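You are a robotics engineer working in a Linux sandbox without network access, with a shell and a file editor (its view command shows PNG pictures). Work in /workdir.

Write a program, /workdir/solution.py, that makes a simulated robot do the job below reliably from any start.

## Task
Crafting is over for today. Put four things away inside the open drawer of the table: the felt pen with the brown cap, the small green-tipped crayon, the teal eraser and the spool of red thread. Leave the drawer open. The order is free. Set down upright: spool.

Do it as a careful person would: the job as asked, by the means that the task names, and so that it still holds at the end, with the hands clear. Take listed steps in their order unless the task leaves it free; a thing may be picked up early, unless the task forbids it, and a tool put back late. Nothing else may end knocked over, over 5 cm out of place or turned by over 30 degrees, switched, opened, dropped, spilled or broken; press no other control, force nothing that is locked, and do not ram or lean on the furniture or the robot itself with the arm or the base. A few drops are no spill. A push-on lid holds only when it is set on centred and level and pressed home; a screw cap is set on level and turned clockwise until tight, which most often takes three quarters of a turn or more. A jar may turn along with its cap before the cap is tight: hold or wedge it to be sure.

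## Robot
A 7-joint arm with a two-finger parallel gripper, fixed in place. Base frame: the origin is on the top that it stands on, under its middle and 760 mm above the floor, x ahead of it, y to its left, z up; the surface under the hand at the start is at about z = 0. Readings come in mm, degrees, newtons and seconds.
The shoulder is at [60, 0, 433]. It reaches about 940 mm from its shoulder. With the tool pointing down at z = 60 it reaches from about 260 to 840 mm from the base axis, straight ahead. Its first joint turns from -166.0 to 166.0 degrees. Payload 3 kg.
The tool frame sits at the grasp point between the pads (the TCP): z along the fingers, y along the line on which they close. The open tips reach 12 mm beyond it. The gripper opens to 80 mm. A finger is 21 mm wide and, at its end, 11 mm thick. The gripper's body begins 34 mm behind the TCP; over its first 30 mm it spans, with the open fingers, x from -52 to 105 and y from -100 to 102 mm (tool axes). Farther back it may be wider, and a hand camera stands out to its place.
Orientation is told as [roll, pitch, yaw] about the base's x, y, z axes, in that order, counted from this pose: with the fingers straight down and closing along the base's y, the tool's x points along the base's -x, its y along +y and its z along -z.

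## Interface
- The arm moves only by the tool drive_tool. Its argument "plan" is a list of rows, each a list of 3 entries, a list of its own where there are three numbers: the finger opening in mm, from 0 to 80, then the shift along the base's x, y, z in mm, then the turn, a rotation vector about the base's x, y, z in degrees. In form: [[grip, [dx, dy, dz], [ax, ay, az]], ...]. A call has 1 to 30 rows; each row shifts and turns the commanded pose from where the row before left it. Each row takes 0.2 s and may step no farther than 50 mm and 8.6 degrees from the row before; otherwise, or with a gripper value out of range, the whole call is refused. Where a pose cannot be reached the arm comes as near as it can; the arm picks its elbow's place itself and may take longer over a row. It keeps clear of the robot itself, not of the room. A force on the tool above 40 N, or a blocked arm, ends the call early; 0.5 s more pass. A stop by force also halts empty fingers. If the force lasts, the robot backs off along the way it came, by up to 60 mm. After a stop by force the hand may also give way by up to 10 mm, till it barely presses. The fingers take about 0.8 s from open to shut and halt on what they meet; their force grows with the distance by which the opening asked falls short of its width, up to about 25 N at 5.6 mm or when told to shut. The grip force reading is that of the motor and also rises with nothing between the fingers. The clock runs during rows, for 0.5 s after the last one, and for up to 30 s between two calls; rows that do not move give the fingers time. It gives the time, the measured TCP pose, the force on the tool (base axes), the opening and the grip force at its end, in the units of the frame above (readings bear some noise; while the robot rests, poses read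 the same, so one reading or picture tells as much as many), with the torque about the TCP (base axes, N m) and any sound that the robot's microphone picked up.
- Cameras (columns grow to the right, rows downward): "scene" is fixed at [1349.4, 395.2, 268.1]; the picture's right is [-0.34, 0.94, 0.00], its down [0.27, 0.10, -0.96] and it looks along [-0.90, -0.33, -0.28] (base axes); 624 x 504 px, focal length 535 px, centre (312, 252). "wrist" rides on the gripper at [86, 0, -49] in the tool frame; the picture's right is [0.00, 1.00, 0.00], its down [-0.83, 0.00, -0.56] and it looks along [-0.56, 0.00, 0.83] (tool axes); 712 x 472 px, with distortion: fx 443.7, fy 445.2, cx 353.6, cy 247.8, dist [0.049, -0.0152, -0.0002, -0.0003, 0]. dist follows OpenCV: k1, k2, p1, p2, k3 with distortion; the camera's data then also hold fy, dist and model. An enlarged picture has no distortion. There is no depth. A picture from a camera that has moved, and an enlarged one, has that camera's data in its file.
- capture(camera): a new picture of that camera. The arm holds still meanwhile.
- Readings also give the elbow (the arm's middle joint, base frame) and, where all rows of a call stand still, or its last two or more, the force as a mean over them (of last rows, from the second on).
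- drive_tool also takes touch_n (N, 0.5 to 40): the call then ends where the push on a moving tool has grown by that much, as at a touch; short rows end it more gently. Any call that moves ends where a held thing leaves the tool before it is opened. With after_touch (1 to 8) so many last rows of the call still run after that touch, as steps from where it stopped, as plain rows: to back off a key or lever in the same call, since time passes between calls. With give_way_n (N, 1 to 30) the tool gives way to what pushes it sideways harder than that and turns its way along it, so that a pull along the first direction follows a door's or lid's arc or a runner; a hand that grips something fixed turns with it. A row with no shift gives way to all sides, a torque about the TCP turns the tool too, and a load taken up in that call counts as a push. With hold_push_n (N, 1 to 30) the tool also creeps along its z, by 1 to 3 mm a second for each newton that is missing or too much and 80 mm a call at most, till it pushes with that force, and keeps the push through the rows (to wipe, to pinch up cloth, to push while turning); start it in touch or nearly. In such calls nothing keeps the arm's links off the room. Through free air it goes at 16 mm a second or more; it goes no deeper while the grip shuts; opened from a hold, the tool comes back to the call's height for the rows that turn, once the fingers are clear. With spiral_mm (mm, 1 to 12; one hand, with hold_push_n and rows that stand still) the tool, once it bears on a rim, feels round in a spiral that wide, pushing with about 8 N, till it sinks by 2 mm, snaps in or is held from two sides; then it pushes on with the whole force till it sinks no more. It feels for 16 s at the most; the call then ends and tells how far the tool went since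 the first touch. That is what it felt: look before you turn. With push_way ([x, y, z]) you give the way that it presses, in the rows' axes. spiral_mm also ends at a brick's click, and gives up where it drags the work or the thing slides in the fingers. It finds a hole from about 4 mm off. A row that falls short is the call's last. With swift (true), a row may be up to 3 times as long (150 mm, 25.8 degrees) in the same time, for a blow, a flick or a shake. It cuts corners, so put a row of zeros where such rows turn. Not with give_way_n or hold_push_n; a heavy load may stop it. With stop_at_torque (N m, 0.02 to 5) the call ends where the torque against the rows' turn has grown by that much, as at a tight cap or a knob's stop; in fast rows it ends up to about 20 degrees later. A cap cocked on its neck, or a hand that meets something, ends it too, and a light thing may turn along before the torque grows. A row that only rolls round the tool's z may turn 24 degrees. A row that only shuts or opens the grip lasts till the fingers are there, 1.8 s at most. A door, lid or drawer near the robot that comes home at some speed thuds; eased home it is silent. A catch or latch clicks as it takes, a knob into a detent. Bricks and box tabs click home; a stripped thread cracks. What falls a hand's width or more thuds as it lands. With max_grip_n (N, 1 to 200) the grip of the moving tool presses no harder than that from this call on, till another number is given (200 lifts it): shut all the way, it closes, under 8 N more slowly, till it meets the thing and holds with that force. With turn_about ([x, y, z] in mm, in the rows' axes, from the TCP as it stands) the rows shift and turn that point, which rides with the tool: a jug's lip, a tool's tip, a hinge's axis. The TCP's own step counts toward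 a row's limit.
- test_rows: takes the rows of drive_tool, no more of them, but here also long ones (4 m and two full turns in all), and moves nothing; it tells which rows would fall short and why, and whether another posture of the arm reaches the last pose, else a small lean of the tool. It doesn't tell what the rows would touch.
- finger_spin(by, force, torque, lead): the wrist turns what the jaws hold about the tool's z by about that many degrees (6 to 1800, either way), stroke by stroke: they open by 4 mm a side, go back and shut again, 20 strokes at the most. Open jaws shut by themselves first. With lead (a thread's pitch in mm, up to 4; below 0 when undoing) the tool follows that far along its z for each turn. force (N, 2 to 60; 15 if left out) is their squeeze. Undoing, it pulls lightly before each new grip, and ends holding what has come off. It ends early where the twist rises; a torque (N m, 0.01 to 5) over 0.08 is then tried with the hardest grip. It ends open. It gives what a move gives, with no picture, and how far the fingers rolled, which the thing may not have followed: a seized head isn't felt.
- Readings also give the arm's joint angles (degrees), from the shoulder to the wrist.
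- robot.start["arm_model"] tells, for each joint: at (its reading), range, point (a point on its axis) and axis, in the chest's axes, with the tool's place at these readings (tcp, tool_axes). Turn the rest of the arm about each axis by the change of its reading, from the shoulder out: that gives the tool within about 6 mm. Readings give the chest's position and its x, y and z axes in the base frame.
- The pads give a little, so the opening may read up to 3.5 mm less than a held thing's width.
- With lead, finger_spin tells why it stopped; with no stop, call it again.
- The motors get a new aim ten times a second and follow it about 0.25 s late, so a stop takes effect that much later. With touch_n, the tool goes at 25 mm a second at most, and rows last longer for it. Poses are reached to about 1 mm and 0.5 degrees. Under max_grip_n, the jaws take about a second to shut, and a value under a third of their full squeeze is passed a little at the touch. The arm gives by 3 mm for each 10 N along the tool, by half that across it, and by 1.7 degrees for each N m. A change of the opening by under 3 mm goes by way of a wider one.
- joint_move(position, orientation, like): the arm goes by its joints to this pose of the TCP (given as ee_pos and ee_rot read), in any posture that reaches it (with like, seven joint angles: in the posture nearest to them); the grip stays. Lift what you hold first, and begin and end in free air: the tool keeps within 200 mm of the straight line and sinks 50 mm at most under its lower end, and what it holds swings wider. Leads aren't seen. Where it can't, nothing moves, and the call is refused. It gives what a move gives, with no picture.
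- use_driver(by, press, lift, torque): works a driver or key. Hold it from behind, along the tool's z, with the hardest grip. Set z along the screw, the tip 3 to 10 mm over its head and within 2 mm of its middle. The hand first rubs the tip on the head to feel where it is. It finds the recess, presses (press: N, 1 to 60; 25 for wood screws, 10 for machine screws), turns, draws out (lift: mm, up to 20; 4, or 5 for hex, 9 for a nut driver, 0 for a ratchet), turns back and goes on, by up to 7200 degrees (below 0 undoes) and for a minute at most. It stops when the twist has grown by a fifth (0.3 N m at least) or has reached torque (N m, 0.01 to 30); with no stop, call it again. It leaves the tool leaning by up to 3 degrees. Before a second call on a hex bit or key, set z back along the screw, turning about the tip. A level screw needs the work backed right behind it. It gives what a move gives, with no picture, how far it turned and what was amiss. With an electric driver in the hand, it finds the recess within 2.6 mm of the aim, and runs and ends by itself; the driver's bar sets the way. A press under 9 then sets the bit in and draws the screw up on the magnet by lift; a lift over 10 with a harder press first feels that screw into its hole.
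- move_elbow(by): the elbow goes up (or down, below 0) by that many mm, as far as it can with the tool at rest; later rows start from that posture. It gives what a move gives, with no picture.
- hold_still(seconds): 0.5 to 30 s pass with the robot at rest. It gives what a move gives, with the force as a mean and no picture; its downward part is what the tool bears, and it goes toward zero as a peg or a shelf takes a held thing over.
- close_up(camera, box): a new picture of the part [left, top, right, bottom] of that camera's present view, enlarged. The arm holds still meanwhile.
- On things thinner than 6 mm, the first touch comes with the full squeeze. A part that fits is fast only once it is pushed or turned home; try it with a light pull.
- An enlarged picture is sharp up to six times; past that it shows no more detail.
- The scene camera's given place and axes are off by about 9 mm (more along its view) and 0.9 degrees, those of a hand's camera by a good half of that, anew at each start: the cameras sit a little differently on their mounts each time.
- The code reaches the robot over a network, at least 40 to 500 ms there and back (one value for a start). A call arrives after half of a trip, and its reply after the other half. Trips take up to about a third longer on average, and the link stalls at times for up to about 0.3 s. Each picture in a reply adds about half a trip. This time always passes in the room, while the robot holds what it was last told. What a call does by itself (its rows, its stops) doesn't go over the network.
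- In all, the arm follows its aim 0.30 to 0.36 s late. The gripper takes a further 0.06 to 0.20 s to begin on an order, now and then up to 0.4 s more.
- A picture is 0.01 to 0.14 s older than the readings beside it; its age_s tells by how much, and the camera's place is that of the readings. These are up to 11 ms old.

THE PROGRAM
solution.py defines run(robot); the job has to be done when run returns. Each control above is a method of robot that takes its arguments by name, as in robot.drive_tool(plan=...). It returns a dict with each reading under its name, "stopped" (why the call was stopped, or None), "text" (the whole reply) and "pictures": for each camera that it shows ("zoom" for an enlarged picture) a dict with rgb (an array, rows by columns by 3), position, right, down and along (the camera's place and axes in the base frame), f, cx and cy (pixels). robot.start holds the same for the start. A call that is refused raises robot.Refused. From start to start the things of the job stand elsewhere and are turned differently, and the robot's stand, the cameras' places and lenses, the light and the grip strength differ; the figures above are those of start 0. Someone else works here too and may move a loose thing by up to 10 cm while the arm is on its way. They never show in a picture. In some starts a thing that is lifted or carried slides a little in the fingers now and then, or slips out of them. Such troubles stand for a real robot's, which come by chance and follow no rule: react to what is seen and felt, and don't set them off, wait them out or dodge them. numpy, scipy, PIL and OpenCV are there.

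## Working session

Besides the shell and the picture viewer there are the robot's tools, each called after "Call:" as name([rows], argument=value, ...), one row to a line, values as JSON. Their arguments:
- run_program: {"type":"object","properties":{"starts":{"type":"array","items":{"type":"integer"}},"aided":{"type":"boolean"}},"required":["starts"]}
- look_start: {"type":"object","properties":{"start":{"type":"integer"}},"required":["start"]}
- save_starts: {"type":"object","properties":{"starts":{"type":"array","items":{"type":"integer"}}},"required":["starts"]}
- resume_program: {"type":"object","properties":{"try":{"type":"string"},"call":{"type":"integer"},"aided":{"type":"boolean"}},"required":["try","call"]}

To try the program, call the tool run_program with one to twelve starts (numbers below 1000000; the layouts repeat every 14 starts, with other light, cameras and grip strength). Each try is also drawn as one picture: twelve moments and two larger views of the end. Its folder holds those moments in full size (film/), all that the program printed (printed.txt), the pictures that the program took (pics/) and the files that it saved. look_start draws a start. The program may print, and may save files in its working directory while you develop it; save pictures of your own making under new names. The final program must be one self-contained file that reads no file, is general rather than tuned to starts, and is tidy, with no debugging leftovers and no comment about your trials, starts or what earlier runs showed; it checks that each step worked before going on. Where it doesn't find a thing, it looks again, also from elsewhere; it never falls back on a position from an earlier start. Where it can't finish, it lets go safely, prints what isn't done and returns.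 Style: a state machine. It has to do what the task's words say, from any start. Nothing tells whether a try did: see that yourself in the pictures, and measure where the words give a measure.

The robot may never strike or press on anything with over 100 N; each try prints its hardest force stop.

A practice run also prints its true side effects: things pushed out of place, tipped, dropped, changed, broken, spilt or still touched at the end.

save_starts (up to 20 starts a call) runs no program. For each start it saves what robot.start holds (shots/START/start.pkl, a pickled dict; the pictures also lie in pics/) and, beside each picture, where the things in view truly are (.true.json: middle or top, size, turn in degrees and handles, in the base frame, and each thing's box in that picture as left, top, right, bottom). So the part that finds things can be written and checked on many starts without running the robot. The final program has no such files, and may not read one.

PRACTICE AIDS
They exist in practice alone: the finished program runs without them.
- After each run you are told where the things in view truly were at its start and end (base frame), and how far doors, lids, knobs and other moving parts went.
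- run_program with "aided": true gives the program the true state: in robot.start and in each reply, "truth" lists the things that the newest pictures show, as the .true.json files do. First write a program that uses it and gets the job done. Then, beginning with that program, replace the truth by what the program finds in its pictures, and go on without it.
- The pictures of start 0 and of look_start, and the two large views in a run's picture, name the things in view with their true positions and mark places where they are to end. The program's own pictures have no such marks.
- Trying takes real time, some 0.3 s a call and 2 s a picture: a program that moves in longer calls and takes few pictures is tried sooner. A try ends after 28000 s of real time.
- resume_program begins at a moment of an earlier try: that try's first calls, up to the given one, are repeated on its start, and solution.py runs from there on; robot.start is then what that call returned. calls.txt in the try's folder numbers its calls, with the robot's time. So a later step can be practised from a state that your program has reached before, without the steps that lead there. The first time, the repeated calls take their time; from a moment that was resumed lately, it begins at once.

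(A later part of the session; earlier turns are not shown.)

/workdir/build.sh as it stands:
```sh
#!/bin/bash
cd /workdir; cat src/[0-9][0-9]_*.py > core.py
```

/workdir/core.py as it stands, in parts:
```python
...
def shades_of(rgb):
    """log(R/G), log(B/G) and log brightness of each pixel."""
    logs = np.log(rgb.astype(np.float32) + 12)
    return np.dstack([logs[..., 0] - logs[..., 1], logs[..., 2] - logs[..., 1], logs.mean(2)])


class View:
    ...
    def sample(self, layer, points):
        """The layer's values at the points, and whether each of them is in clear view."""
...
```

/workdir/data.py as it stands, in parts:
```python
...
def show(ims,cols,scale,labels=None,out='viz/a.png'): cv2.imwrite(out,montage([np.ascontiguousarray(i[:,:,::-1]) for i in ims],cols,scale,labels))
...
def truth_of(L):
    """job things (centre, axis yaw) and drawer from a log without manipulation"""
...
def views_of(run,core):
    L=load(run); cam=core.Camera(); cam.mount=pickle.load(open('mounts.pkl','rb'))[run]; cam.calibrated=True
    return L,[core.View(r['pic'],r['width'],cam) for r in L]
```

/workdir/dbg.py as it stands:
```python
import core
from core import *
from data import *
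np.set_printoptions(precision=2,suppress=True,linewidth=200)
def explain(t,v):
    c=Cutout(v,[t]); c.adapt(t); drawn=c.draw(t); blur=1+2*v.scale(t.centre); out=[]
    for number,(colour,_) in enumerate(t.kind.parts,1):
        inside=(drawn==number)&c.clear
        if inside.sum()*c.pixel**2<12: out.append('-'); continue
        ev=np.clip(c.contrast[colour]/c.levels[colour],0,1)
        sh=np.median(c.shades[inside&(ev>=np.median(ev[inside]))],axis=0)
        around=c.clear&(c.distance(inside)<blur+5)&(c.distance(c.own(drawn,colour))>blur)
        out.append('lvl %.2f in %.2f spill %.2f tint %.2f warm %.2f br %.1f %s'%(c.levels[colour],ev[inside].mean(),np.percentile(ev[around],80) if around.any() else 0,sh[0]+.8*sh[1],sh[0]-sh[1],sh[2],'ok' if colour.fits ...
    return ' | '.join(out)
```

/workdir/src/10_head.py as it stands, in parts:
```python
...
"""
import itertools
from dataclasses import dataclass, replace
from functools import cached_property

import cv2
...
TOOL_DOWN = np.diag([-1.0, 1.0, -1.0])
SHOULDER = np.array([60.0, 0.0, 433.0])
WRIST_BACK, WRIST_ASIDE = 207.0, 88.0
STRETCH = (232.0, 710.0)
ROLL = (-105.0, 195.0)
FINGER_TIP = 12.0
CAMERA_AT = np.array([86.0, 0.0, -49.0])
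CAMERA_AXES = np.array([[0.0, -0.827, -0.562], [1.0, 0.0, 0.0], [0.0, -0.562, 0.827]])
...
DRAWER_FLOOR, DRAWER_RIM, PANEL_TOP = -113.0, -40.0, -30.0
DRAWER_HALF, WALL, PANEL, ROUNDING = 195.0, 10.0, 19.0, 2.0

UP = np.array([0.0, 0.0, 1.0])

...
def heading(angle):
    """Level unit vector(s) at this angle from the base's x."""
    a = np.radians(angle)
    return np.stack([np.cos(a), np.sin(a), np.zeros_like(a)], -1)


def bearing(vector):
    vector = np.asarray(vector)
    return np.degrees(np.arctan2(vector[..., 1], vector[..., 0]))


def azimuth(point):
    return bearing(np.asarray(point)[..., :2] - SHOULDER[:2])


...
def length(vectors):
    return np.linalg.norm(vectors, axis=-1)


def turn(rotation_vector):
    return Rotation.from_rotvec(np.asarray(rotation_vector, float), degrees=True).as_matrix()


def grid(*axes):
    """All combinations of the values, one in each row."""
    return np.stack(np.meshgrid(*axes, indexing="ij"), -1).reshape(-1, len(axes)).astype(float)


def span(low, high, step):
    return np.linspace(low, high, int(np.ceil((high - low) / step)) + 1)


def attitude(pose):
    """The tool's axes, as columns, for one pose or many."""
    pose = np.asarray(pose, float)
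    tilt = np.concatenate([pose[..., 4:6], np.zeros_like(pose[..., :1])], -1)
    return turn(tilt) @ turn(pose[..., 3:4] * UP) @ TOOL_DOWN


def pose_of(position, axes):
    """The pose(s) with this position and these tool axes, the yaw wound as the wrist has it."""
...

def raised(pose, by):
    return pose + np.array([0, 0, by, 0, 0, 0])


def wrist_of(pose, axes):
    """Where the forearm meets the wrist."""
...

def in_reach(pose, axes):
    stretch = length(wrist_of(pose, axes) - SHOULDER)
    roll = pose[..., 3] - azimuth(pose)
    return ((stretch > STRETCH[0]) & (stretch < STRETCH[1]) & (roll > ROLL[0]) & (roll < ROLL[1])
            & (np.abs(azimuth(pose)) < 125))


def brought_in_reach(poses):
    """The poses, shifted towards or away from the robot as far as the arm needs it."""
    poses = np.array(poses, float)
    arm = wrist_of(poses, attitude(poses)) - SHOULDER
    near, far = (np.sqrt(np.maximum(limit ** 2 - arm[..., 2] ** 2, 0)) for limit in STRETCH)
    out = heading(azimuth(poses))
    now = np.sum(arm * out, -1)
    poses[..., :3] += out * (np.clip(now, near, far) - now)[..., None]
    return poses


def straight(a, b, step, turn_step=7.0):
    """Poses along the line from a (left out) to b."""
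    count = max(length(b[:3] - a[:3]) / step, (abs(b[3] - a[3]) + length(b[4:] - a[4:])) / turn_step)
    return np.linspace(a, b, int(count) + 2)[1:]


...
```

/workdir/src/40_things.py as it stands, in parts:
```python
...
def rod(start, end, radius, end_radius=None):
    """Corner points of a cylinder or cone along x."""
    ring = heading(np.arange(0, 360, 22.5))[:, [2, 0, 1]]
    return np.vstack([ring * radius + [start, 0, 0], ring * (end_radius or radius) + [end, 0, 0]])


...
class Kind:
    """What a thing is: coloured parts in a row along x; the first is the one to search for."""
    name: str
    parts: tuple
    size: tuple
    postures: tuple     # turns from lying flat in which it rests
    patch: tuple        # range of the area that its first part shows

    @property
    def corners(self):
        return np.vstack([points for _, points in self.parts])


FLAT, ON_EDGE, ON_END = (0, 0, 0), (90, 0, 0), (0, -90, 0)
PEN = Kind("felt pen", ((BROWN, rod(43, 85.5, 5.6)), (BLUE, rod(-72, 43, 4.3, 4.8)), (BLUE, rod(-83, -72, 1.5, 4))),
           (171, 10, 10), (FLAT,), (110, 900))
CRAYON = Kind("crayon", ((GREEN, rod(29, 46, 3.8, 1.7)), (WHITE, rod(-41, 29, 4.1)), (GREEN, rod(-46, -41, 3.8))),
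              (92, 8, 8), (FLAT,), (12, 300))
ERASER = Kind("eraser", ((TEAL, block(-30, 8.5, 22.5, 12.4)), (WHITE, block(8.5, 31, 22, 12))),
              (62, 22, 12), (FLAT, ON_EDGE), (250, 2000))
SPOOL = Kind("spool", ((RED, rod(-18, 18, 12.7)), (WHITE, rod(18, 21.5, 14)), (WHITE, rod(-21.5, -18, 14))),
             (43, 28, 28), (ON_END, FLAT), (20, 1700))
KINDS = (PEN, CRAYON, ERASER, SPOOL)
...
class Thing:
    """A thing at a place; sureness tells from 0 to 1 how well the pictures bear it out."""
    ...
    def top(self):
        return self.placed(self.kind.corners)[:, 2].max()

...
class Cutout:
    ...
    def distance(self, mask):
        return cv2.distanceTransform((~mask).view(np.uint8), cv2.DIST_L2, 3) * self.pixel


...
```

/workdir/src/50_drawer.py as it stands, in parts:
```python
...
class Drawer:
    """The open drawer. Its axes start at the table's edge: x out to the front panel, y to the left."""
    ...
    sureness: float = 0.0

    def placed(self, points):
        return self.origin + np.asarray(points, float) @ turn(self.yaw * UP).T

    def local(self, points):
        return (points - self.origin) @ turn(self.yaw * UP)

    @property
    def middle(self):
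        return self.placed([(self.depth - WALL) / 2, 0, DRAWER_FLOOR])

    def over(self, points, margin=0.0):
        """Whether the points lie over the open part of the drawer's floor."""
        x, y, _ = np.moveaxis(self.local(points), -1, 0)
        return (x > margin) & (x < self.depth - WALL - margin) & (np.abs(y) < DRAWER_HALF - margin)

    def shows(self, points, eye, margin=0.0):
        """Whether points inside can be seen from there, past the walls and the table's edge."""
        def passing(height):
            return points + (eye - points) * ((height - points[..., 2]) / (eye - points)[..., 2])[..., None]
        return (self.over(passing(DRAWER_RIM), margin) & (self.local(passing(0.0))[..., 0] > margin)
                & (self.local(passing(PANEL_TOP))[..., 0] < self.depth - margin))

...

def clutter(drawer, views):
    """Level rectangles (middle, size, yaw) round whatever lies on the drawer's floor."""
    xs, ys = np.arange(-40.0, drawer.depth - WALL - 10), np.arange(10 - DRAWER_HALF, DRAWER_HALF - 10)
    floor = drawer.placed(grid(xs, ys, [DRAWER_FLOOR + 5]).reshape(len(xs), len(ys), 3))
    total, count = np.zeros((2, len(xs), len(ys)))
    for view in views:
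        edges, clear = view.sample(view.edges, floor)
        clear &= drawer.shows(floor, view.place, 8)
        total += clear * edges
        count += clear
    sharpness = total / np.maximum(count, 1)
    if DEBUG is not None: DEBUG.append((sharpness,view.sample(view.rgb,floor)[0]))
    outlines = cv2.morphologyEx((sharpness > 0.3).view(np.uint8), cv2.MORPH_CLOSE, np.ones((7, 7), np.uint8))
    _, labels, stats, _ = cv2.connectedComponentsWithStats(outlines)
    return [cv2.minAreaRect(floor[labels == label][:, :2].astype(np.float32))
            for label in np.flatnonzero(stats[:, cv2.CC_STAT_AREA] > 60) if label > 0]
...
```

View /workdir/viz/a.png

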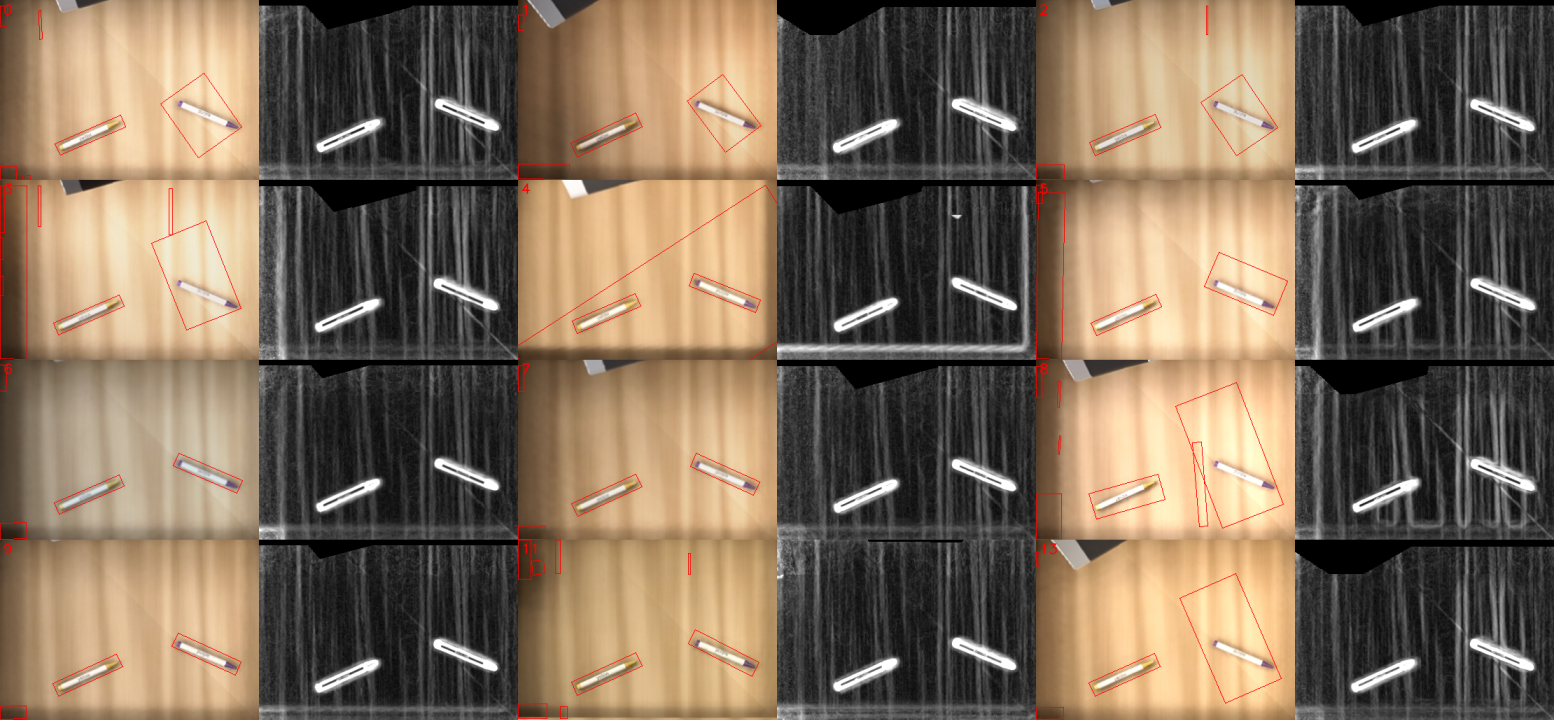

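```bash
cd /workdir && python3 - <<'E'
s=open('src/50_drawer.py').read()
a=s.index('def clutter(')
s=s[:a].rstrip()+'\n'
open('src/50_drawer.py','w').write(s)

s=open('src/10_head.py').read()
s=s.replace("import itertools\nfrom dataclasses import dataclass, replace\n","import itertools\nfrom dataclasses import dataclass, field, replace\nfrom enum import Enum, auto\n")
s=s.replace("WRIST_BACK, WRIST_ASIDE = 207.0, 88.0\n","UPPER_ARM, FOREARM, FOREARM_KINK = 326.6, 392.8, 12.1\nWRIST_BACK, WRIST_ASIDE = 207.0, 88.0\n")
s=s.replace("STRETCH = (232.0, 710.0)\nROLL = (-105.0, 195.0)","STRETCH = (210.0, 712.0)\nROLL = (-108.0, 198.0)")
a=s.index('def in_reach('); b=s.index('def brought_in_reach')
s=s[:a]+'''def strain(pose, axes):
    """A cost that grows near the limits of the arm's joints and is infinite beyond them."""
    arm = wrist_of(pose, axes) - SHOULDER
    stretch, roll = length(arm), pose[..., 3] - azimuth(pose)
    at_wrist = np.arccos(np.clip((stretch ** 2 + FOREARM ** 2 - UPPER_ARM ** 2) / (2 * stretch * FOREARM), -1, 1))
    lean = np.arcsin(np.sum(axes[..., 2] * heading(azimuth(pose)), -1))
    bend = 90 - FOREARM_KINK + np.degrees(np.arcsin(arm[..., 2] / stretch) - at_wrist + lean)
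    within = ((stretch > STRETCH[0]) & (stretch < STRETCH[1]) & (roll > ROLL[0]) & (roll < ROLL[1])
              & (np.abs(azimuth(pose)) < 125))
    cost = (shortfall(STRETCH[1] - stretch, 25) + shortfall(stretch - STRETCH[0], 50) + shortfall(bend, 25) / 2
            + shortfall(np.minimum(roll - ROLL[0], ROLL[1] - roll), 25))
    return np.where(within, cost, np.inf)


'''+s[b:]
s=s.replace('''def turn(rotation_vector):''','''def shortfall(value, ample):
    """0 from an ample value on, 1 at none."""
    return np.maximum(1 - value / ample, 0) ** 2


def turn(rotation_vector):''')
s=s.replace('''def raised(pose, by):''','''def pitched(yaw, pitch):
    """Tool axes; a positive pitch lifts the camera's side."""
    return turn(np.multiply.outer(yaw, UP)) @ turn(np.multiply.outer(pitch, [0, 1, 0])) @ TOOL_DOWN


def raised(pose, by):''')
open('src/10_head.py','w').write(s)
E
cat > src/20_arm.py <<'E'


# ---------------------------------------------------------------- the arm

class Arm:
    """Moves the hand along poses and keeps the newest readings."""

    def __init__(self, robot):
        self.robot = robot
        self.reading = robot.start
        self.aim = self.pose
        self.grip = float(np.clip(self.width, 0, 80))

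    @property
    def pose(self):
        axes = Rotation.from_euler("xyz", self.reading["ee_rot"], degrees=True).as_matrix()
        return pose_of(np.array(self.reading["ee_pos"], float), axes @ TOOL_DOWN)

    @property
    def width(self):
        return float(self.reading["gripper_width"])

    @property
    def twisted(self):
        return abs(self.reading["joint angles"][2]) > 30

    def plan(self, path):
        """The rows that lead from the present aim through the poses."""
        path = np.vstack([self.aim, path])
        axes = attitude(path)
        turns = Rotation.from_matrix(axes[1:] @ axes[:-1].swapaxes(1, 2)).as_rotvec(degrees=True)
        return [[self.grip, s.tolist(), t.tolist()] for s, t in zip(np.diff(path[:, :3], axis=0), turns)]

    def follow(self, poses, grip=None, touch=None):
        """Goes through the poses. False if the arm was stopped or fell short."""
        if grip is not None:
            self.grip = float(np.clip(grip, 0, 80))
        path = [self.aim]
        for pose in poses:
            path.extend(straight(path[-1], pose, 49.0, 8.4))
        options = {} if touch is None else {"touch_n": touch}
        for first in range(1, len(path), 30):
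            part = path[first:first + 30]
            self.reading = self.robot.drive_tool(plan=self.plan(part), **options)
            self.aim = part[-1]
            if self.reading["stopped"] or length(self.pose[:3] - self.aim[:3]) > 8:
                self.aim = self.pose
                return False
        return True

    def go(self, pose, step, grip=None, touch=None):
        """Goes straight to the pose in rows of this length."""
        return self.follow(straight(self.aim, pose, step), grip, touch)

    def set_grip(self, opening):
        self.follow([self.aim], grip=opening)

    def swing(self, pose):
        """Goes by the joints to the pose, with the elbow up and the arm untwisted."""
        like = np.array(self.robot.start["joint angles"], float)
        like[[0, 2, 4, 6]] = azimuth(pose), 0, 0, azimuth(pose) - pose[3]
        angles = Rotation.from_matrix(attitude(pose) @ TOOL_DOWN).as_euler("xyz", degrees=True)
        try:
            self.reading = self.robot.joint_move(position=pose[:3].tolist(), orientation=angles.tolist(),
                                                 like=like.tolist())
        except self.robot.Refused:
            return False
        self.aim = self.pose
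        return not self.reading["stopped"]

    def can_follow(self, poses):
        """Asks the robot whether it reaches all of the poses."""
        chosen = np.unique(np.linspace(0, len(poses) - 1, 30).round().astype(int))
        return not self.robot.test_rows(plan=self.plan(np.asarray(poses)[chosen])).get("would fall short")
E
cat > src/60_plan.py <<'E'


# ---------------------------------------------------------------- what is in the way

@dataclass(frozen=True, eq=False)
class Box:
    """An upright block with no bottom, given by the middle of its top."""
    top: np.ndarray
    yaw: float
    half: tuple

    def gap(self, points):
        x, y, z = np.moveaxis((points - self.top) @ turn(self.yaw * UP), -1, 0)
        return np.maximum(np.maximum(np.abs(x) - self.half[0], np.abs(y) - self.half[1]), z)


ROBOT_PLATE = Box(np.array([-25.0, 45.0, 100.0]), 0.0, (175.0, 175.0))


def box_round(thing):
    yaw = bearing(thing.axes[:, 1 if thing.upright else 0])
    corners = (thing.placed(thing.kind.corners) - thing.centre) @ turn(yaw * UP)
    return Box(np.append(thing.centre[:2], thing.top), yaw, tuple(np.abs(corners[:, :2]).max(0)))


def furniture(drawer):
    """The table and the drawer's walls, made thick on their outer sides."""
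    thick = 400.0
    tops = [(-thick, 0, 0), (0, DRAWER_HALF + thick, DRAWER_RIM), (0, -DRAWER_HALF - thick, DRAWER_RIM),
            (drawer.depth - WALL + thick, 0, DRAWER_RIM), (drawer.depth + thick, 0, PANEL_TOP)]
    return [Box(top, drawer.yaw, (thick, thick)) for top in drawer.placed(tops)]


class Litter:
    """The flat things on the drawer's floor: patches that are paler than wood, and sharp edges next to them."""

    HEIGHT = 9.0

    def __init__(self, drawer, views):
        self.drawer = drawer
        self.corner = np.array([-40.0, -DRAWER_HALF])
        xs, ys = np.arange(self.corner[0], drawer.depth), np.arange(self.corner[1], DRAWER_HALF)
        floor = drawer.placed(grid(xs, ys, [DRAWER_FLOOR + 5]).reshape(len(xs), len(ys), 3))
        window = cv2.getStructuringElement(cv2.MORPH_ELLIPSE, (29, 29))
        pale, sharp, count = np.zeros((3, len(xs), len(ys)))
        for view in views:
            rgb, clear = view.sample(view.rgb, floor)
            clear &= drawer.shows(floor, view.place, 4) & (xs < drawer.depth - WALL - 4)[:, None]
            blueness = cv2.GaussianBlur(shades_of(rgb)[..., 1], (0, 0), 1.2)
            pale += clear * cv2.morphologyEx(np.where(clear, blueness, blueness.max()), cv2.MORPH_TOPHAT, window)
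            sharp += clear * view.sample(view.edges, floor)[0]
            count += clear
        pale, sharp = pale / np.maximum(count, 1), sharp / np.maximum(count, 1)
        patches = cv2.morphologyEx((pale > 0.09).view(np.uint8), cv2.MORPH_OPEN, np.ones((3, 3), np.uint8))
        taken = (sharp > 0.7) & (cv2.distanceTransform(1 - patches, cv2.DIST_L2, 5) < 20)
        taken = cv2.morphologyEx(taken.view(np.uint8), cv2.MORPH_CLOSE, np.ones((9, 9), np.uint8))
        self.distance = np.minimum(cv2.distanceTransform(1 - cv2.erode(taken, None), cv2.DIST_L2, 5), 100)

    def gap(self, points):
        cells = np.clip((self.drawer.local(points)[..., :2] - self.corner).astype(int), 0, np.array(self.distance.shape) - 1)
        return np.maximum(self.distance[cells[..., 0], cells[..., 1]], points[..., 2] - DRAWER_FLOOR - self.HEIGHT)


HAND = np.vstack([
    grid([-21, 0, 21], span(-103, 103, 21), [-34]),                         # the underside of its body
    grid([-32, 32], span(-103, 103, 42), [-70, -110]),                      # its flanks
    grid([-55, -40], [-20, 0, 20], [-50, -95]),                             # the box at its side
    grid([66, 89, 112], [-20, 0, 20], [-49, -95]),                          # the camera
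    heading(np.arange(0, 360, 45)) * 50 - 120 * UP, heading(np.arange(0, 360, 45)) * 75 - 175 * UP,
])


def fingers(opening):
    one = np.vstack([grid(span(-10.5, 10.5, 7), [0, 5.5, 11], [FINGER_TIP]),
                     grid([-10.5, 10.5], [14], [-8]), grid([-10.5, 10.5], [27], [-30])]) + [0, opening / 2, 0]
    return np.vstack([one, one * [1, -1, 1]])


def underside(thing):
    """Points round the lower parts of a thing, close enough together to meet whatever is in the way."""
    size = np.array(thing.kind.size) / 2
    if thing.kind is SPOOL:
        return thing.placed(rod(-size[0], size[0], size[1]))
    return thing.placed(grid(span(-size[0], size[0], 8), [-size[1], size[1]], [-size[2], size[2]]))


@dataclass
class Room:
    """Judges poses of the hand by how well it keeps clear of everything."""
    drawer: Drawer
    loose: list

    def cost(self, places, axes, working, level):
        """The cost of each place for a hand with these axes; its working points may touch the level below."""
        poses = pose_of(places, np.broadcast_to(axes, (len(places), 3, 3)))
        cost = strain(poses, axes)
        cost[places[:, 2] + (HAND @ axes.T)[:, 2].min() < level + 4] = np.inf
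        cost[ROBOT_PLATE.gap(wrist_of(poses, axes)) < 75] = np.inf
        offsets = np.vstack([HAND, working]) @ axes.T
        fixed = [box for box in furniture(self.drawer) + [ROBOT_PLATE] if box.top[2] > level + 25]
        for obstacle in fixed + self.loose:
            left = np.flatnonzero(np.isfinite(cost))
            gap = obstacle.gap(places[left, None] + offsets).min(1)
            if obstacle in fixed:
                cost[left] += np.where(gap < 5, np.inf, 3 * shortfall(gap - 5, 15))
            else:
                cost[left] += shortfall(gap, 14) + 12 * shortfall(np.maximum(gap, 0), 4)
        return poses, cost


# ---------------------------------------------------------------- where to look from, to grip and to set down

def outlook(drawer, points, distance, slant, present, used):
    """A pose from which the camera sees the points well, and from elsewhere than the views used."""
    yaw, slants, extra = grid(np.arange(-180, 180, 15), np.arange(6, 56, 7), [0, 30, 70, 130]).T
    axes = pitched(yaw, 34 - slants)
    target = points.mean(0)
    eyes = target - (distance + extra)[:, None] * (axes @ CAMERA_AXES)[..., 2]
    poses = pose_of(eyes - axes @ CAMERA_AT, axes)
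    seen = (points - eyes[:, None]) @ (axes @ CAMERA_AXES)
    right, down = np.abs(seen[..., 0] / seen[..., 2]), seen[..., 1] / seen[..., 2]
    visible = (right < 0.75) & (down > -0.5) & (down < np.where(right < 0.22, 0.3, 0.46))
    if target[2] < DRAWER_RIM:
        visible &= drawer.shows(points, eyes[:, None]) | (points[:, 2] >= DRAWER_RIM)
    cost = (2 * strain(poses, axes) + 6 * (1 - visible.mean(1)) + np.abs(slants - slant) / 12 + extra / 60
            + np.abs(poses[:, 3] - present[3]) / 200)
    for view in used:
        cost += 5 * shortfall(length(eyes - view.place), 0.85 * distance)
    cost[poses[:, 2] < LOOKING_HEIGHT] = np.inf
    cost[ROBOT_PLATE.gap(poses[:, None, :3] + HAND @ axes.swapaxes(1, 2)).min(1) < 60] = np.inf
    return poses[cost.argmin()] if np.isfinite(cost.min()) else None


def width_of(thing):
    return thing.kind.size[1 if abs(thing.axes[2, 1]) < 0.7 else 2]


def grasps(thing, room, present):
    """The poses in which the open fingers stand round the thing, the best first."""
    opening = width_of(thing) + GRIP_PLAY
    working = fingers(opening)
    if thing.upright:
        yaws, shifts, tips = np.arange(-180.0, 180.0, 15.0), np.zeros(1), thing.kind.size[0] * 0.4
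    else:
        yaws, tips = bearing(thing.axes[:, 0]) + np.array([0.0, 180.0]), TIP_GAP
        shifts = np.array([0.0, -0.1, 0.1, -0.2, 0.2]) * thing.kind.size[0]
    middles = thing.centre + np.outer(shifts, thing.axes[:, 0])
    options = []
    for yaw, pitch, roll in grid(yaws, [0, -10, 10, -20, 20, 30], [0, -10, 10, -20, 20]):
        axes = turn(roll * heading(yaw)) @ pitched(yaw, pitch)
        height = thing.bottom + tips - (working @ axes.T)[:, 2].min()
        places = middles + np.outer((height - middles[:, 2]) / axes[2, 2], axes[:, 2])
        poses, cost = room.cost(places, axes, working, thing.bottom)
        first_part_hidden = not thing.upright and axes[:, 0] @ thing.axes[:, 0] * thing.kind.parts[0][1][:, 0].mean() < 0
        cost += (np.abs(shifts) / 15 + abs(pitch) / 6 + abs(roll) / 4 + 0.3 * first_part_hidden
                 + np.abs(poses[:, 3] - present[3]) / 600)
        options += zip(cost, poses)
    return [pose for cost, pose in sorted(options, key=lambda option: option[0]) if np.isfinite(cost)]


def levelled(held):
    """The tool axes, as near to straight down as may be, in which a thing held like this would rest."""
    along = TOOL_DOWN @ held.axes[:, 0]
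    along = along * np.copysign(1, along[2])
    wanted = UP if held.kind is SPOOL else heading(bearing(along))
    pivot = np.cross(along, wanted)
    return turn(pivot * np.degrees(np.arctan2(length(pivot), along @ wanted)) / max(length(pivot), 1e-9)) @ TOOL_DOWN


def spots(held, opening, room):
    """The poses, with their costs, that set the held thing down on the drawer's floor."""
    drawer, load = room.drawer, underside(held)
    working = np.vstack([fingers(opening), load])
    floor = drawer.placed(grid(span(20, drawer.depth - 30, 7), span(30 - DRAWER_HALF, DRAWER_HALF - 30, 7), [DRAWER_FLOOR]))
    level = levelled(held)
    outward = np.cross(heading(azimuth(drawer.middle)), UP)
    attitudes = [(level, 0.0)] if held.kind is SPOOL else [(level, 0.0), (level, 8.0), (TOOL_DOWN, 0.0)]
    found = []
    for (rest, lean), yaw in itertools.product(attitudes, drawer.yaw + np.arange(0.0, 360.0, 10.0)):
        axes = turn(lean * outward) @ turn(yaw * UP) @ rest
        lowest = (np.vstack([fingers(opening), held.placed(held.kind.corners)]) @ axes.T)[:, 2].min()
        poses, cost = room.cost(floor - lowest * UP, axes, working, DRAWER_FLOOR)
        fall = (held.centre @ axes.T)[2] - lowest - (held.kind.size[0] if held.kind is SPOOL else held.kind.size[2]) / 2
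        found.append(np.column_stack([cost + max(fall, 0) / 4 + lean / 8, poses])[np.isfinite(cost)])
    found = np.vstack(found)
    return found[found[:, 0].argsort()]
E
python3 - <<'E'
s=open('/workdir/src/10_head.py').read()
s=s.replace('''UP = np.array''','''# The way of working
LOOKING_HEIGHT = 125.0      # the hand travels and looks from no lower than this
CARRYING_HEIGHT = 60.0      # of a carried thing's underside, over the table
TIP_GAP = 1.2               # between the finger tips and the surface while they shut
GRIP_PLAY = 18.0            # by which the fingers are wider than the thing on the way to it
RELEASE_PLAY = 10.0         # by which they open to let go

UP = np.array''')
open('/workdir/src/10_head.py','w').write(s)
s=open('/workdir/src/40_things.py').read()
s=s.replace('''    @property
    def bottom(self):''','''    def seen_from(self, pose):
        """The thing in the axes of the tool at this pose."""
        return replace(self, centre=(self.centre - pose[:3]) @ attitude(pose), axes=attitude(pose).T @ self.axes)

    def carried_to(self, pose):
        """The thing, given in tool axes, with the tool at this pose."""
        return replace(self, centre=pose[:3] + attitude(pose) @ self.centre, axes=attitude(pose) @ self.axes)

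    @property
    def bottom(self):''')
open('/workdir/src/40_things.py','w').write(s)
E
./build.sh; cat > evalplan.py <<'E'
from dbg import *
import time
from multiprocessing import Pool
cv2.setNumThreads(1)
K={'pen':PEN,'crayon':CRAYON,'eraser':ERASER,'spool':SPOOL}
def one(s):
    L,V=views_of(f'007_start{s}',core); T=truth_of(L); dc,dy=T['drawer']
    d=Drawer((dc-80*heading(dy))*[1,1,0],dy); lit=Litter(d,V[11:13])
    things={n:Thing(k,T[n][0],turn(T[n][1]*UP)@turn(k.postures[0])) for n,k in K.items()}
    im=np.dstack([np.uint8(np.where(lit.distance==0,0,255))]*3).copy(); txt=f'{s} '
    px=lambda P:np.int32(d.local(P)[:,1::-1]+[195,40])
    for n in K:
        room=Room(d,[lit]+[box_round(t) for m,t in things.items() if m!=n]); t0=time.time()
        g=grasps(things[n],room,np.zeros(6))[0]; held=things[n].seen_from(g); t1=time.time()
        S=spots(held,width_of(things[n])+RELEASE_PLAY,room); p=S[0,1:]
        things[n]=held.carried_to(p)
        cv2.fillConvexPoly(im,cv2.convexHull(px(things[n].placed(K[n].corners))),{'pen':(150,80,0),'crayon':(0,160,0),'eraser':(0,160,160),'spool':(255,0,0)}[n])
        for q in px(p[:3]+fingers(width_of(things[n])+10)[:12]@attitude(p).T): cv2.circle(im,tuple(map(int,q)),1,(0,0,255))
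        txt+=f'| {n[0]} g {g[3]-azimuth(g):.0f},{length(g[4:]):.0f} c {S[0,0]:.1f} n {len(S)} roll {p[3]-azimuth(p):.0f} tilt {length(p[4:]):.0f} '
    cv2.rectangle(im,(0,40),(389,267),(128,128,128))
    return im,txt+f't {t1-t0:.1f} {time.time()-t1:.1f}'
if __name__=='__main__':
    S=(0,1,2,3,4,5,6,7,8,9,11,13)
    with Pool(2) as p: R=p.map(one,S,1)
    for r in R: print(r[1])
    show([r[0] for r in R],4,0.8,S)
E
python3 evalplan.py
```

```text
0 | p g 11,0 c 0.2 n 5698 roll -72 tilt 0 | c g 68,0 c 0.1 n 7895 roll -88 tilt 0 | e g 65,0 c 0.4 n 7917 roll -88 tilt 0 | s g -5,0 c 0.4 n 3049 roll -91 tilt 0 t 1.7 1.1
1 | p g 11,0 c 0.2 n 5786 roll -77 tilt 0 | c g 98,0 c 0.1 n 7882 roll 26 tilt 0 | e g 77,0 c 0.5 n 7935 roll -77 tilt 0 | s g -51,0 c 0.4 n 3075 roll 25 tilt 0 t 1.6 1.2
2 | p g 14,0 c 0.2 n 5597 roll -68 tilt 0 | c g 184,0 c 0.1 n 8009 roll -84 tilt 0 | e g 47,0 c 0.4 n 8007 roll -84 tilt 0 | s g 49,0 c 0.3 n 3116 roll -86 tilt 0 t 1.7 1.3
3 | p g 14,0 c 0.2 n 5597 roll -67 tilt 0 | c g 84,0 c 0.1 n 8002 roll -84 tilt 0 | e g 137,0 c 0.4 n 8007 roll -84 tilt 0 | s g 62,0 c 0.3 n 3116 roll -86 tilt 0 t 1.9 1.3
4 | p g 4,0 c 0.2 n 4832 roll -75 tilt 0 | c g 41,0 c 0.4 n 6544 roll -93 tilt 0 | e g 67,0 c 0.7 n 6546 roll -81 tilt 0 | s g -41,0 c 0.5 n 2571 roll 63 tilt 0 t 1.3 1.0
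5 | p g 4,0 c 0.2 n 4832 roll -75 tilt 0 | c g -5,0 c 0.5 n 6548 roll -93 tilt 0 | e g 55,0 c 0.7 n 6547 roll -81 tilt 0 | s g -56,0 c 0.5 n 2571 roll 83 tilt 0 t 1.6 1.1
6 | p g 4,0 c 0.2 n 4832 roll -75 tilt 0 | c g 86,0 c 0.5 n 6544 roll -93 tilt 0 | e g 169,0 c 0.7 n 6547 roll -81 tilt 0 | s g -48,0 c 0.5 n 2571 roll 63 tilt 0 t 1.1 0.9
7 | p g -6,0 c 1.0 n 1760 roll -81 tilt 0 | c g -27,0 c 2.7 n 2225 roll 85 tilt 8 | e g -5,0 c 3.0 n 2236 roll -100 tilt 0 | s g -42,0 c 4.7 n 938 roll 155 tilt 0 t 1.5 0.5
8 | p g 5,0 c 0.2 n 4321 roll -70 tilt 0 | c g 126,0 c 0.6 n 6043 roll -89 tilt 0 | e g 163,0 c 1.1 n 6059 roll 66 tilt 0 | s g -7,0 c 0.4 n 2350 roll -87 tilt 0 t 1.6 1.1
9 | p g -6,0 c 1.0 n 1760 roll -81 tilt 0 | c g 66,0 c 2.7 n 2225 roll 85 tilt 8 | e g 50,0 c 3.0 n 2236 roll -100 tilt 0 | s g -43,0 c 4.6 n 938 roll 155 tilt 0 t 1.5 0.6
11 | p g 120,0 c 2.1 n 1785 roll -13 tilt 0 | c g 163,10 c 2.4 n 2650 roll -35 tilt 0 | e g -52,0 c 2.6 n 2629 roll 137 tilt 0 | s g -8,0 c 2.0 n 1343 roll -16 tilt 0 t 1.4 0.8
13 | p g 19,0 c 0.4 n 5630 roll 24 tilt 0 | c g -6,0 c 0.1 n 7687 roll 57 tilt 0 | e g 76,0 c 0.5 n 7655 roll 57 tilt 0 | s g -57,0 c 0.3 n 3100 roll -77 tilt 0 t 1.2 1.1
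```

View /workdir/viz/a.png

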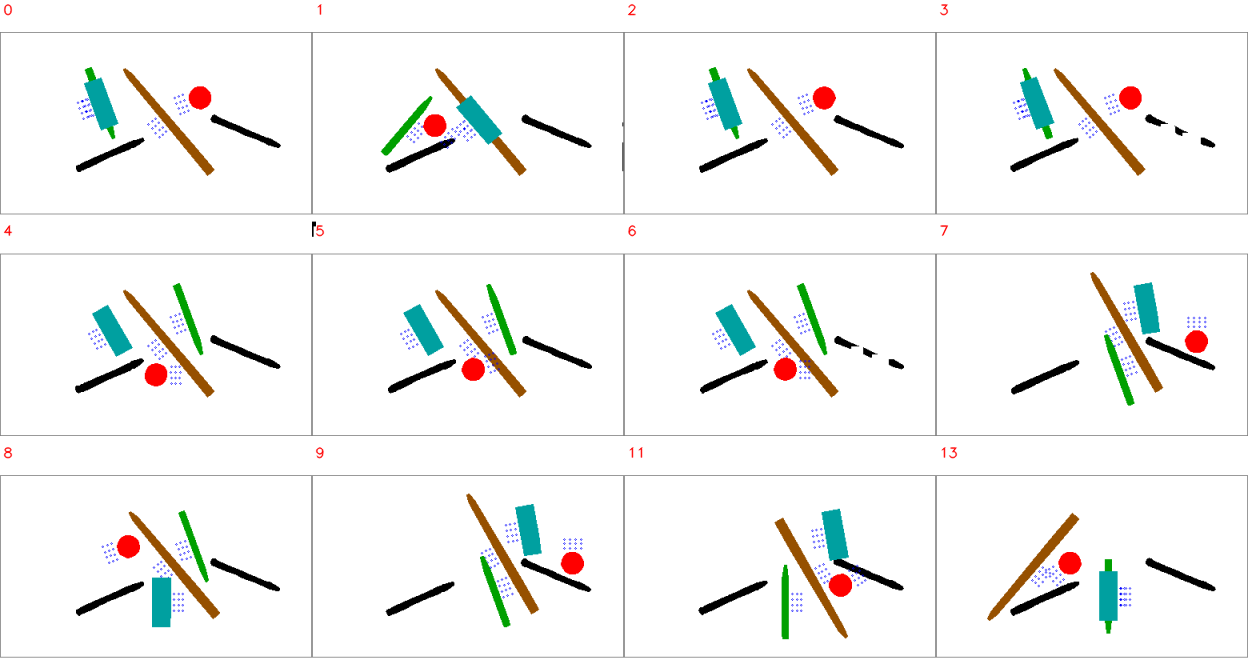

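```bash
cd /workdir && python3 - <<'E'
s=open('src/60_plan.py').read()
s=s.replace('''        self.distance = np.minimum(cv2.distanceTransform(1 - cv2.erode(taken, None), cv2.DIST_L2, 5), 100)
''','''        taken = cv2.erode(taken, None) | (patches & (pale > 0.12))
        self.distance = np.minimum(cv2.distanceTransform(1 - taken, cv2.DIST_L2, 5), 100)
''')
a=s.index('def underside('); b=s.index('@dataclass\nclass Room')
s=s[:a]+'''def underside(thing):
    """Points on a thing, close enough together to meet whatever is in the way."""
    x, y, z = np.array(thing.kind.size) / 2
    if thing.kind is SPOOL:
        return thing.placed(np.vstack([rod(-x, x, y), rod(-x, x, y / 2)[::2]]))
    return thing.placed(grid(span(-x, x, 10), span(-y, y, 10), [-z, z]))


def crowding(gap):
    """The cost of coming this near to a loose thing."""
    return shortfall(gap, 15) + 12 * shortfall(np.maximum(gap, 0), 4.5)


'''+s[b:]
s=s.replace('''            if obstacle in fixed:
                cost[left] += np.where(gap < 5, np.inf, 3 * shortfall(gap - 5, 15))
            else:
                cost[left] += shortfall(gap, 14) + 12 * shortfall(np.maximum(gap, 0), 4)
''','''            cost[left] += np.where(gap < 5, np.inf, 3 * shortfall(gap - 5, 15)) if obstacle in fixed else crowding(gap)
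''')
s=s.replace('''    return [pose for cost, pose in sorted(options, key=lambda option: option[0]) if np.isfinite(cost)]
''','''    return sorted((option for option in options if np.isfinite(option[0])), key=lambda option: option[0])
''').replace('"""The poses in which the open fingers stand round the thing, the best first."""','"""The costs and poses at which the open fingers stand round the thing, the best first."""')
a=s.index('def spots(')
s=s[:a]+'''class Spots:
    """The poses, with their costs, that set a held thing down on the drawer's floor; the best first."""

    def __init__(self, held, room):
        self.held, drawer = held, room.drawer
        tips = fingers(width_of(held.carried_to(np.zeros(6))) + RELEASE_PLAY)
        working = np.vstack([tips, underside(held)])
        floor = drawer.placed(grid(span(20, drawer.depth - 30, 7), span(30 - DRAWER_HALF, DRAWER_HALF - 30, 7),
                                   [DRAWER_FLOOR]))
        outward = np.cross(heading(azimuth(drawer.middle)), UP)
        height = held.kind.size[0 if held.kind is SPOOL else 2]
        attitudes = [(levelled(held), 0.0)]
        if held.kind is not SPOOL:
            attitudes += [(levelled(held), 8.0), (TOOL_DOWN, 0.0)]
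        found = []
        for (rest, lean), yaw in itertools.product(attitudes, drawer.yaw + np.arange(0.0, 360.0, 10.0)):
            axes = turn(lean * outward) @ turn(yaw * UP) @ rest
            lowest = (np.vstack([tips, held.placed(held.kind.corners)]) @ axes[2]).min()
            poses, cost = room.cost(floor - lowest * UP, axes, working, DRAWER_FLOOR)
            fall = max(held.centre @ axes[2] - lowest - height / 2, 0)
            found.append(np.column_stack([cost + fall / 4 + lean / 8, poses])[np.isfinite(cost)])
        found = np.vstack(found)
        found = found[found[:, 0].argsort()]
        found = found[first_of_each(found[:, 1:5] / [10, 10, 999, 10])][:2500]
        self.costs, self.poses = found[:, 0], found[:, 1:]
        offsets = np.vstack([working, HAND[HAND[:, 2] > -55]])
        self.points = self.poses[:, None, :3] + offsets @ attitude(self.poses).swapaxes(1, 2) if len(found) else None

    def box(self, index):
        return box_round(self.held.carried_to(self.poses[index]))


def first_of_each(cells):
    return np.sort(np.unique(np.floor(cells), axis=0, return_index=True)[1])


def usual_hold(kind):
    """How a thing of this kind lies between the fingers, in tool axes."""
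    axes = turn(kind.postures[0])
    height = -(kind.corners @ axes[2]).min()
    return Thing(kind, height * UP, axes).seen_from(raised(np.zeros(6), FINGER_TIP + kind.tips))


def best_spots(held, later, room):
    """The poses for setting the held thing down, ranked by the room that they leave for the later kinds as well."""
    own = Spots(held, room)
    others = [spots for spots in (Spots(usual_hold(kind), room) for kind in later) if len(spots.costs)]
    ranked = []
    for index in first_of_each(own.poses[:, :4] / [25, 25, 999, 30])[:60]:
        total, boxes = own.costs[index], [own.box(index)]
        for spots in others:
            costs = spots.costs.copy()
            for box in boxes:
                costs += crowding(box.gap(spots.points).min(1))
            total += costs.min()
            boxes.append(spots.box(costs.argmin()))
        ranked.append((total, index))
    return [own.poses[index] for _, index in sorted(ranked)]
'''
s=s.replace('''        yaws, shifts, tips = np.arange(-180.0, 180.0, 15.0), np.zeros(1), thing.kind.size[0] * 0.4
''','''        yaws, shifts, tips = np.arange(-180.0, 180.0, 15.0), np.zeros(1), thing.kind.tips
''')
open('src/60_plan.py','w').write(s)
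s=open('src/40_things.py').read()
s=s.replace('''    patch: tuple        # range of the area that its first part shows
''','''    patch: tuple        # range of the area that its first part shows
    tips: float = TIP_GAP   # height of the finger tips when they grip it in its first posture
''').replace("(ON_END, FLAT), (20, 1700))","(ON_END, FLAT), (20, 1700), tips=17.0)")
open('src/40_things.py','w').write(s)
s=open('evalplan.py').read()
s=s.replace("g=grasps(things[n],room,np.zeros(6))[0];","gc,g=grasps(things[n],room,np.zeros(6))[0];")
s=s.replace("S=spots(held,width_of(things[n])+RELEASE_PLAY,room); p=S[0,1:]","later=list(K.values())[list(K).index(n)+1:]; p=best_spots(held,later,room)[0]; t2=time.time(); c=room.cost(p[None,:3],attitude(p),np.vstack([fingers(width_of(things[n])+10),underside(held)]),-113)[1][0]")
s=s.replace("g {g[3]-azimuth(g):.0f},{length(g[4:]):.0f} c {S[0,0]:.1f} n {len(S)} roll {p[3]-azimuth(p):.0f} tilt {length(p[4:]):.0f} ","g {gc:.1f} c {c:.1f} roll {p[3]-azimuth(p):.0f} tilt {length(p[4:]):.0f} t {t2-t1:.0f}")
open('evalplan.py','w').write(s)
E
./build.sh; python3 evalplan.py
```

```text
0 | p g 1.4 c 0.1 roll 27 tilt 0 t 17| c g 1.2 c 0.3 roll -87 tilt 0 t 10| e g 1.2 c 0.2 roll -89 tilt 0 t 6| s g 0.4 c 0.1 roll 63 tilt 0 t 1t 1.8 1.4
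1 | p g 2.0 c 0.2 roll 32 tilt 0 t 18| c g 1.3 c 0.1 roll 26 tilt 0 t 11| e g 0.8 c 0.2 roll 68 tilt 0 t 6| s g 0.0 c 0.3 roll -75 tilt 0 t 1t 1.4 1.3
2 | p g 1.1 c 0.1 roll 31 tilt 0 t 16| c g 1.8 c 0.1 roll -84 tilt 0 t 11| e g 1.5 c 0.1 roll -85 tilt 0 t 6| s g 0.3 c 0.1 roll 67 tilt 0 t 1t 1.6 1.4
3 | p g 1.1 c 0.1 roll 31 tilt 0 t 15| c g 0.4 c 0.1 roll -84 tilt 0 t 12| e g 1.1 c 0.1 roll -85 tilt 0 t 6| s g 1.7 c 0.1 roll 67 tilt 0 t 1t 2.0 1.4
4 | p g 1.5 c 0.0 roll 24 tilt 0 t 14| c g 0.3 c 0.4 roll -91 tilt 0 t 10| e g 0.5 c 0.3 roll 60 tilt 0 t 5| s g 0.9 c 0.3 roll -91 tilt 0 t 1t 1.1 0.9
5 | p g 1.5 c 0.3 roll 35 tilt 0 t 13| c g 1.2 c 0.2 roll 51 tilt 0 t 10| e g 0.2 c 0.1 roll -91 tilt 0 t 5| s g 0.0 c 0.2 roll 60 tilt 0 t 1t 1.1 1.1
6 | p g 1.5 c 0.2 roll 34 tilt 0 t 15| c g 1.1 c 0.1 roll 61 tilt 0 t 10| e g 0.5 c 0.1 roll -91 tilt 0 t 5| s g 0.3 c 0.4 roll 59 tilt 0 t 1t 1.7 1.2
7 | p g 0.8 c 2.4 roll 27 tilt 0 t 7| c g 0.7 c 1.4 roll -99 tilt 8 t 5| e g 0.8 c 1.4 roll 63 tilt 0 t 3| s g 0.0 c 1.0 roll -90 tilt 0 t 1t 1.7 0.7
8 | p g 1.1 c 0.1 roll -80 tilt 0 t 13| c g 0.2 c 0.1 roll 67 tilt 0 t 9| e g 0.3 c 0.1 roll -87 tilt 0 t 5| s g 0.0 c 0.7 roll -89 tilt 0 t 1t 1.7 1.3
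9 | p g 0.8 c 1.6 roll 37 tilt 0 t 7| c g 0.2 c 1.1 roll -99 tilt 8 t 5| e g 0.5 c 1.7 roll 63 tilt 0 t 3| s g 0.4 c 1.0 roll -90 tilt 0 t 1t 1.8 0.7
11 | p g 0.2 c 1.9 roll -13 tilt 0 t 11| c g 3.5 c 2.4 roll -35 tilt 0 t 8| e g 2.1 c 2.8 roll 119 tilt 0 t 4| s g 0.3 c 2.0 roll -16 tilt 0 t 1t 1.3 0.9
13 | p g 2.5 c 0.3 roll 30 tilt 0 t 21| c g 1.6 c 0.1 roll 24 tilt 0 t 13| e g 0.5 c 0.4 roll 65 tilt 0 t 8| s g 0.3 c 0.3 roll -77 tilt 0 t 2t 1.4 1.9
```

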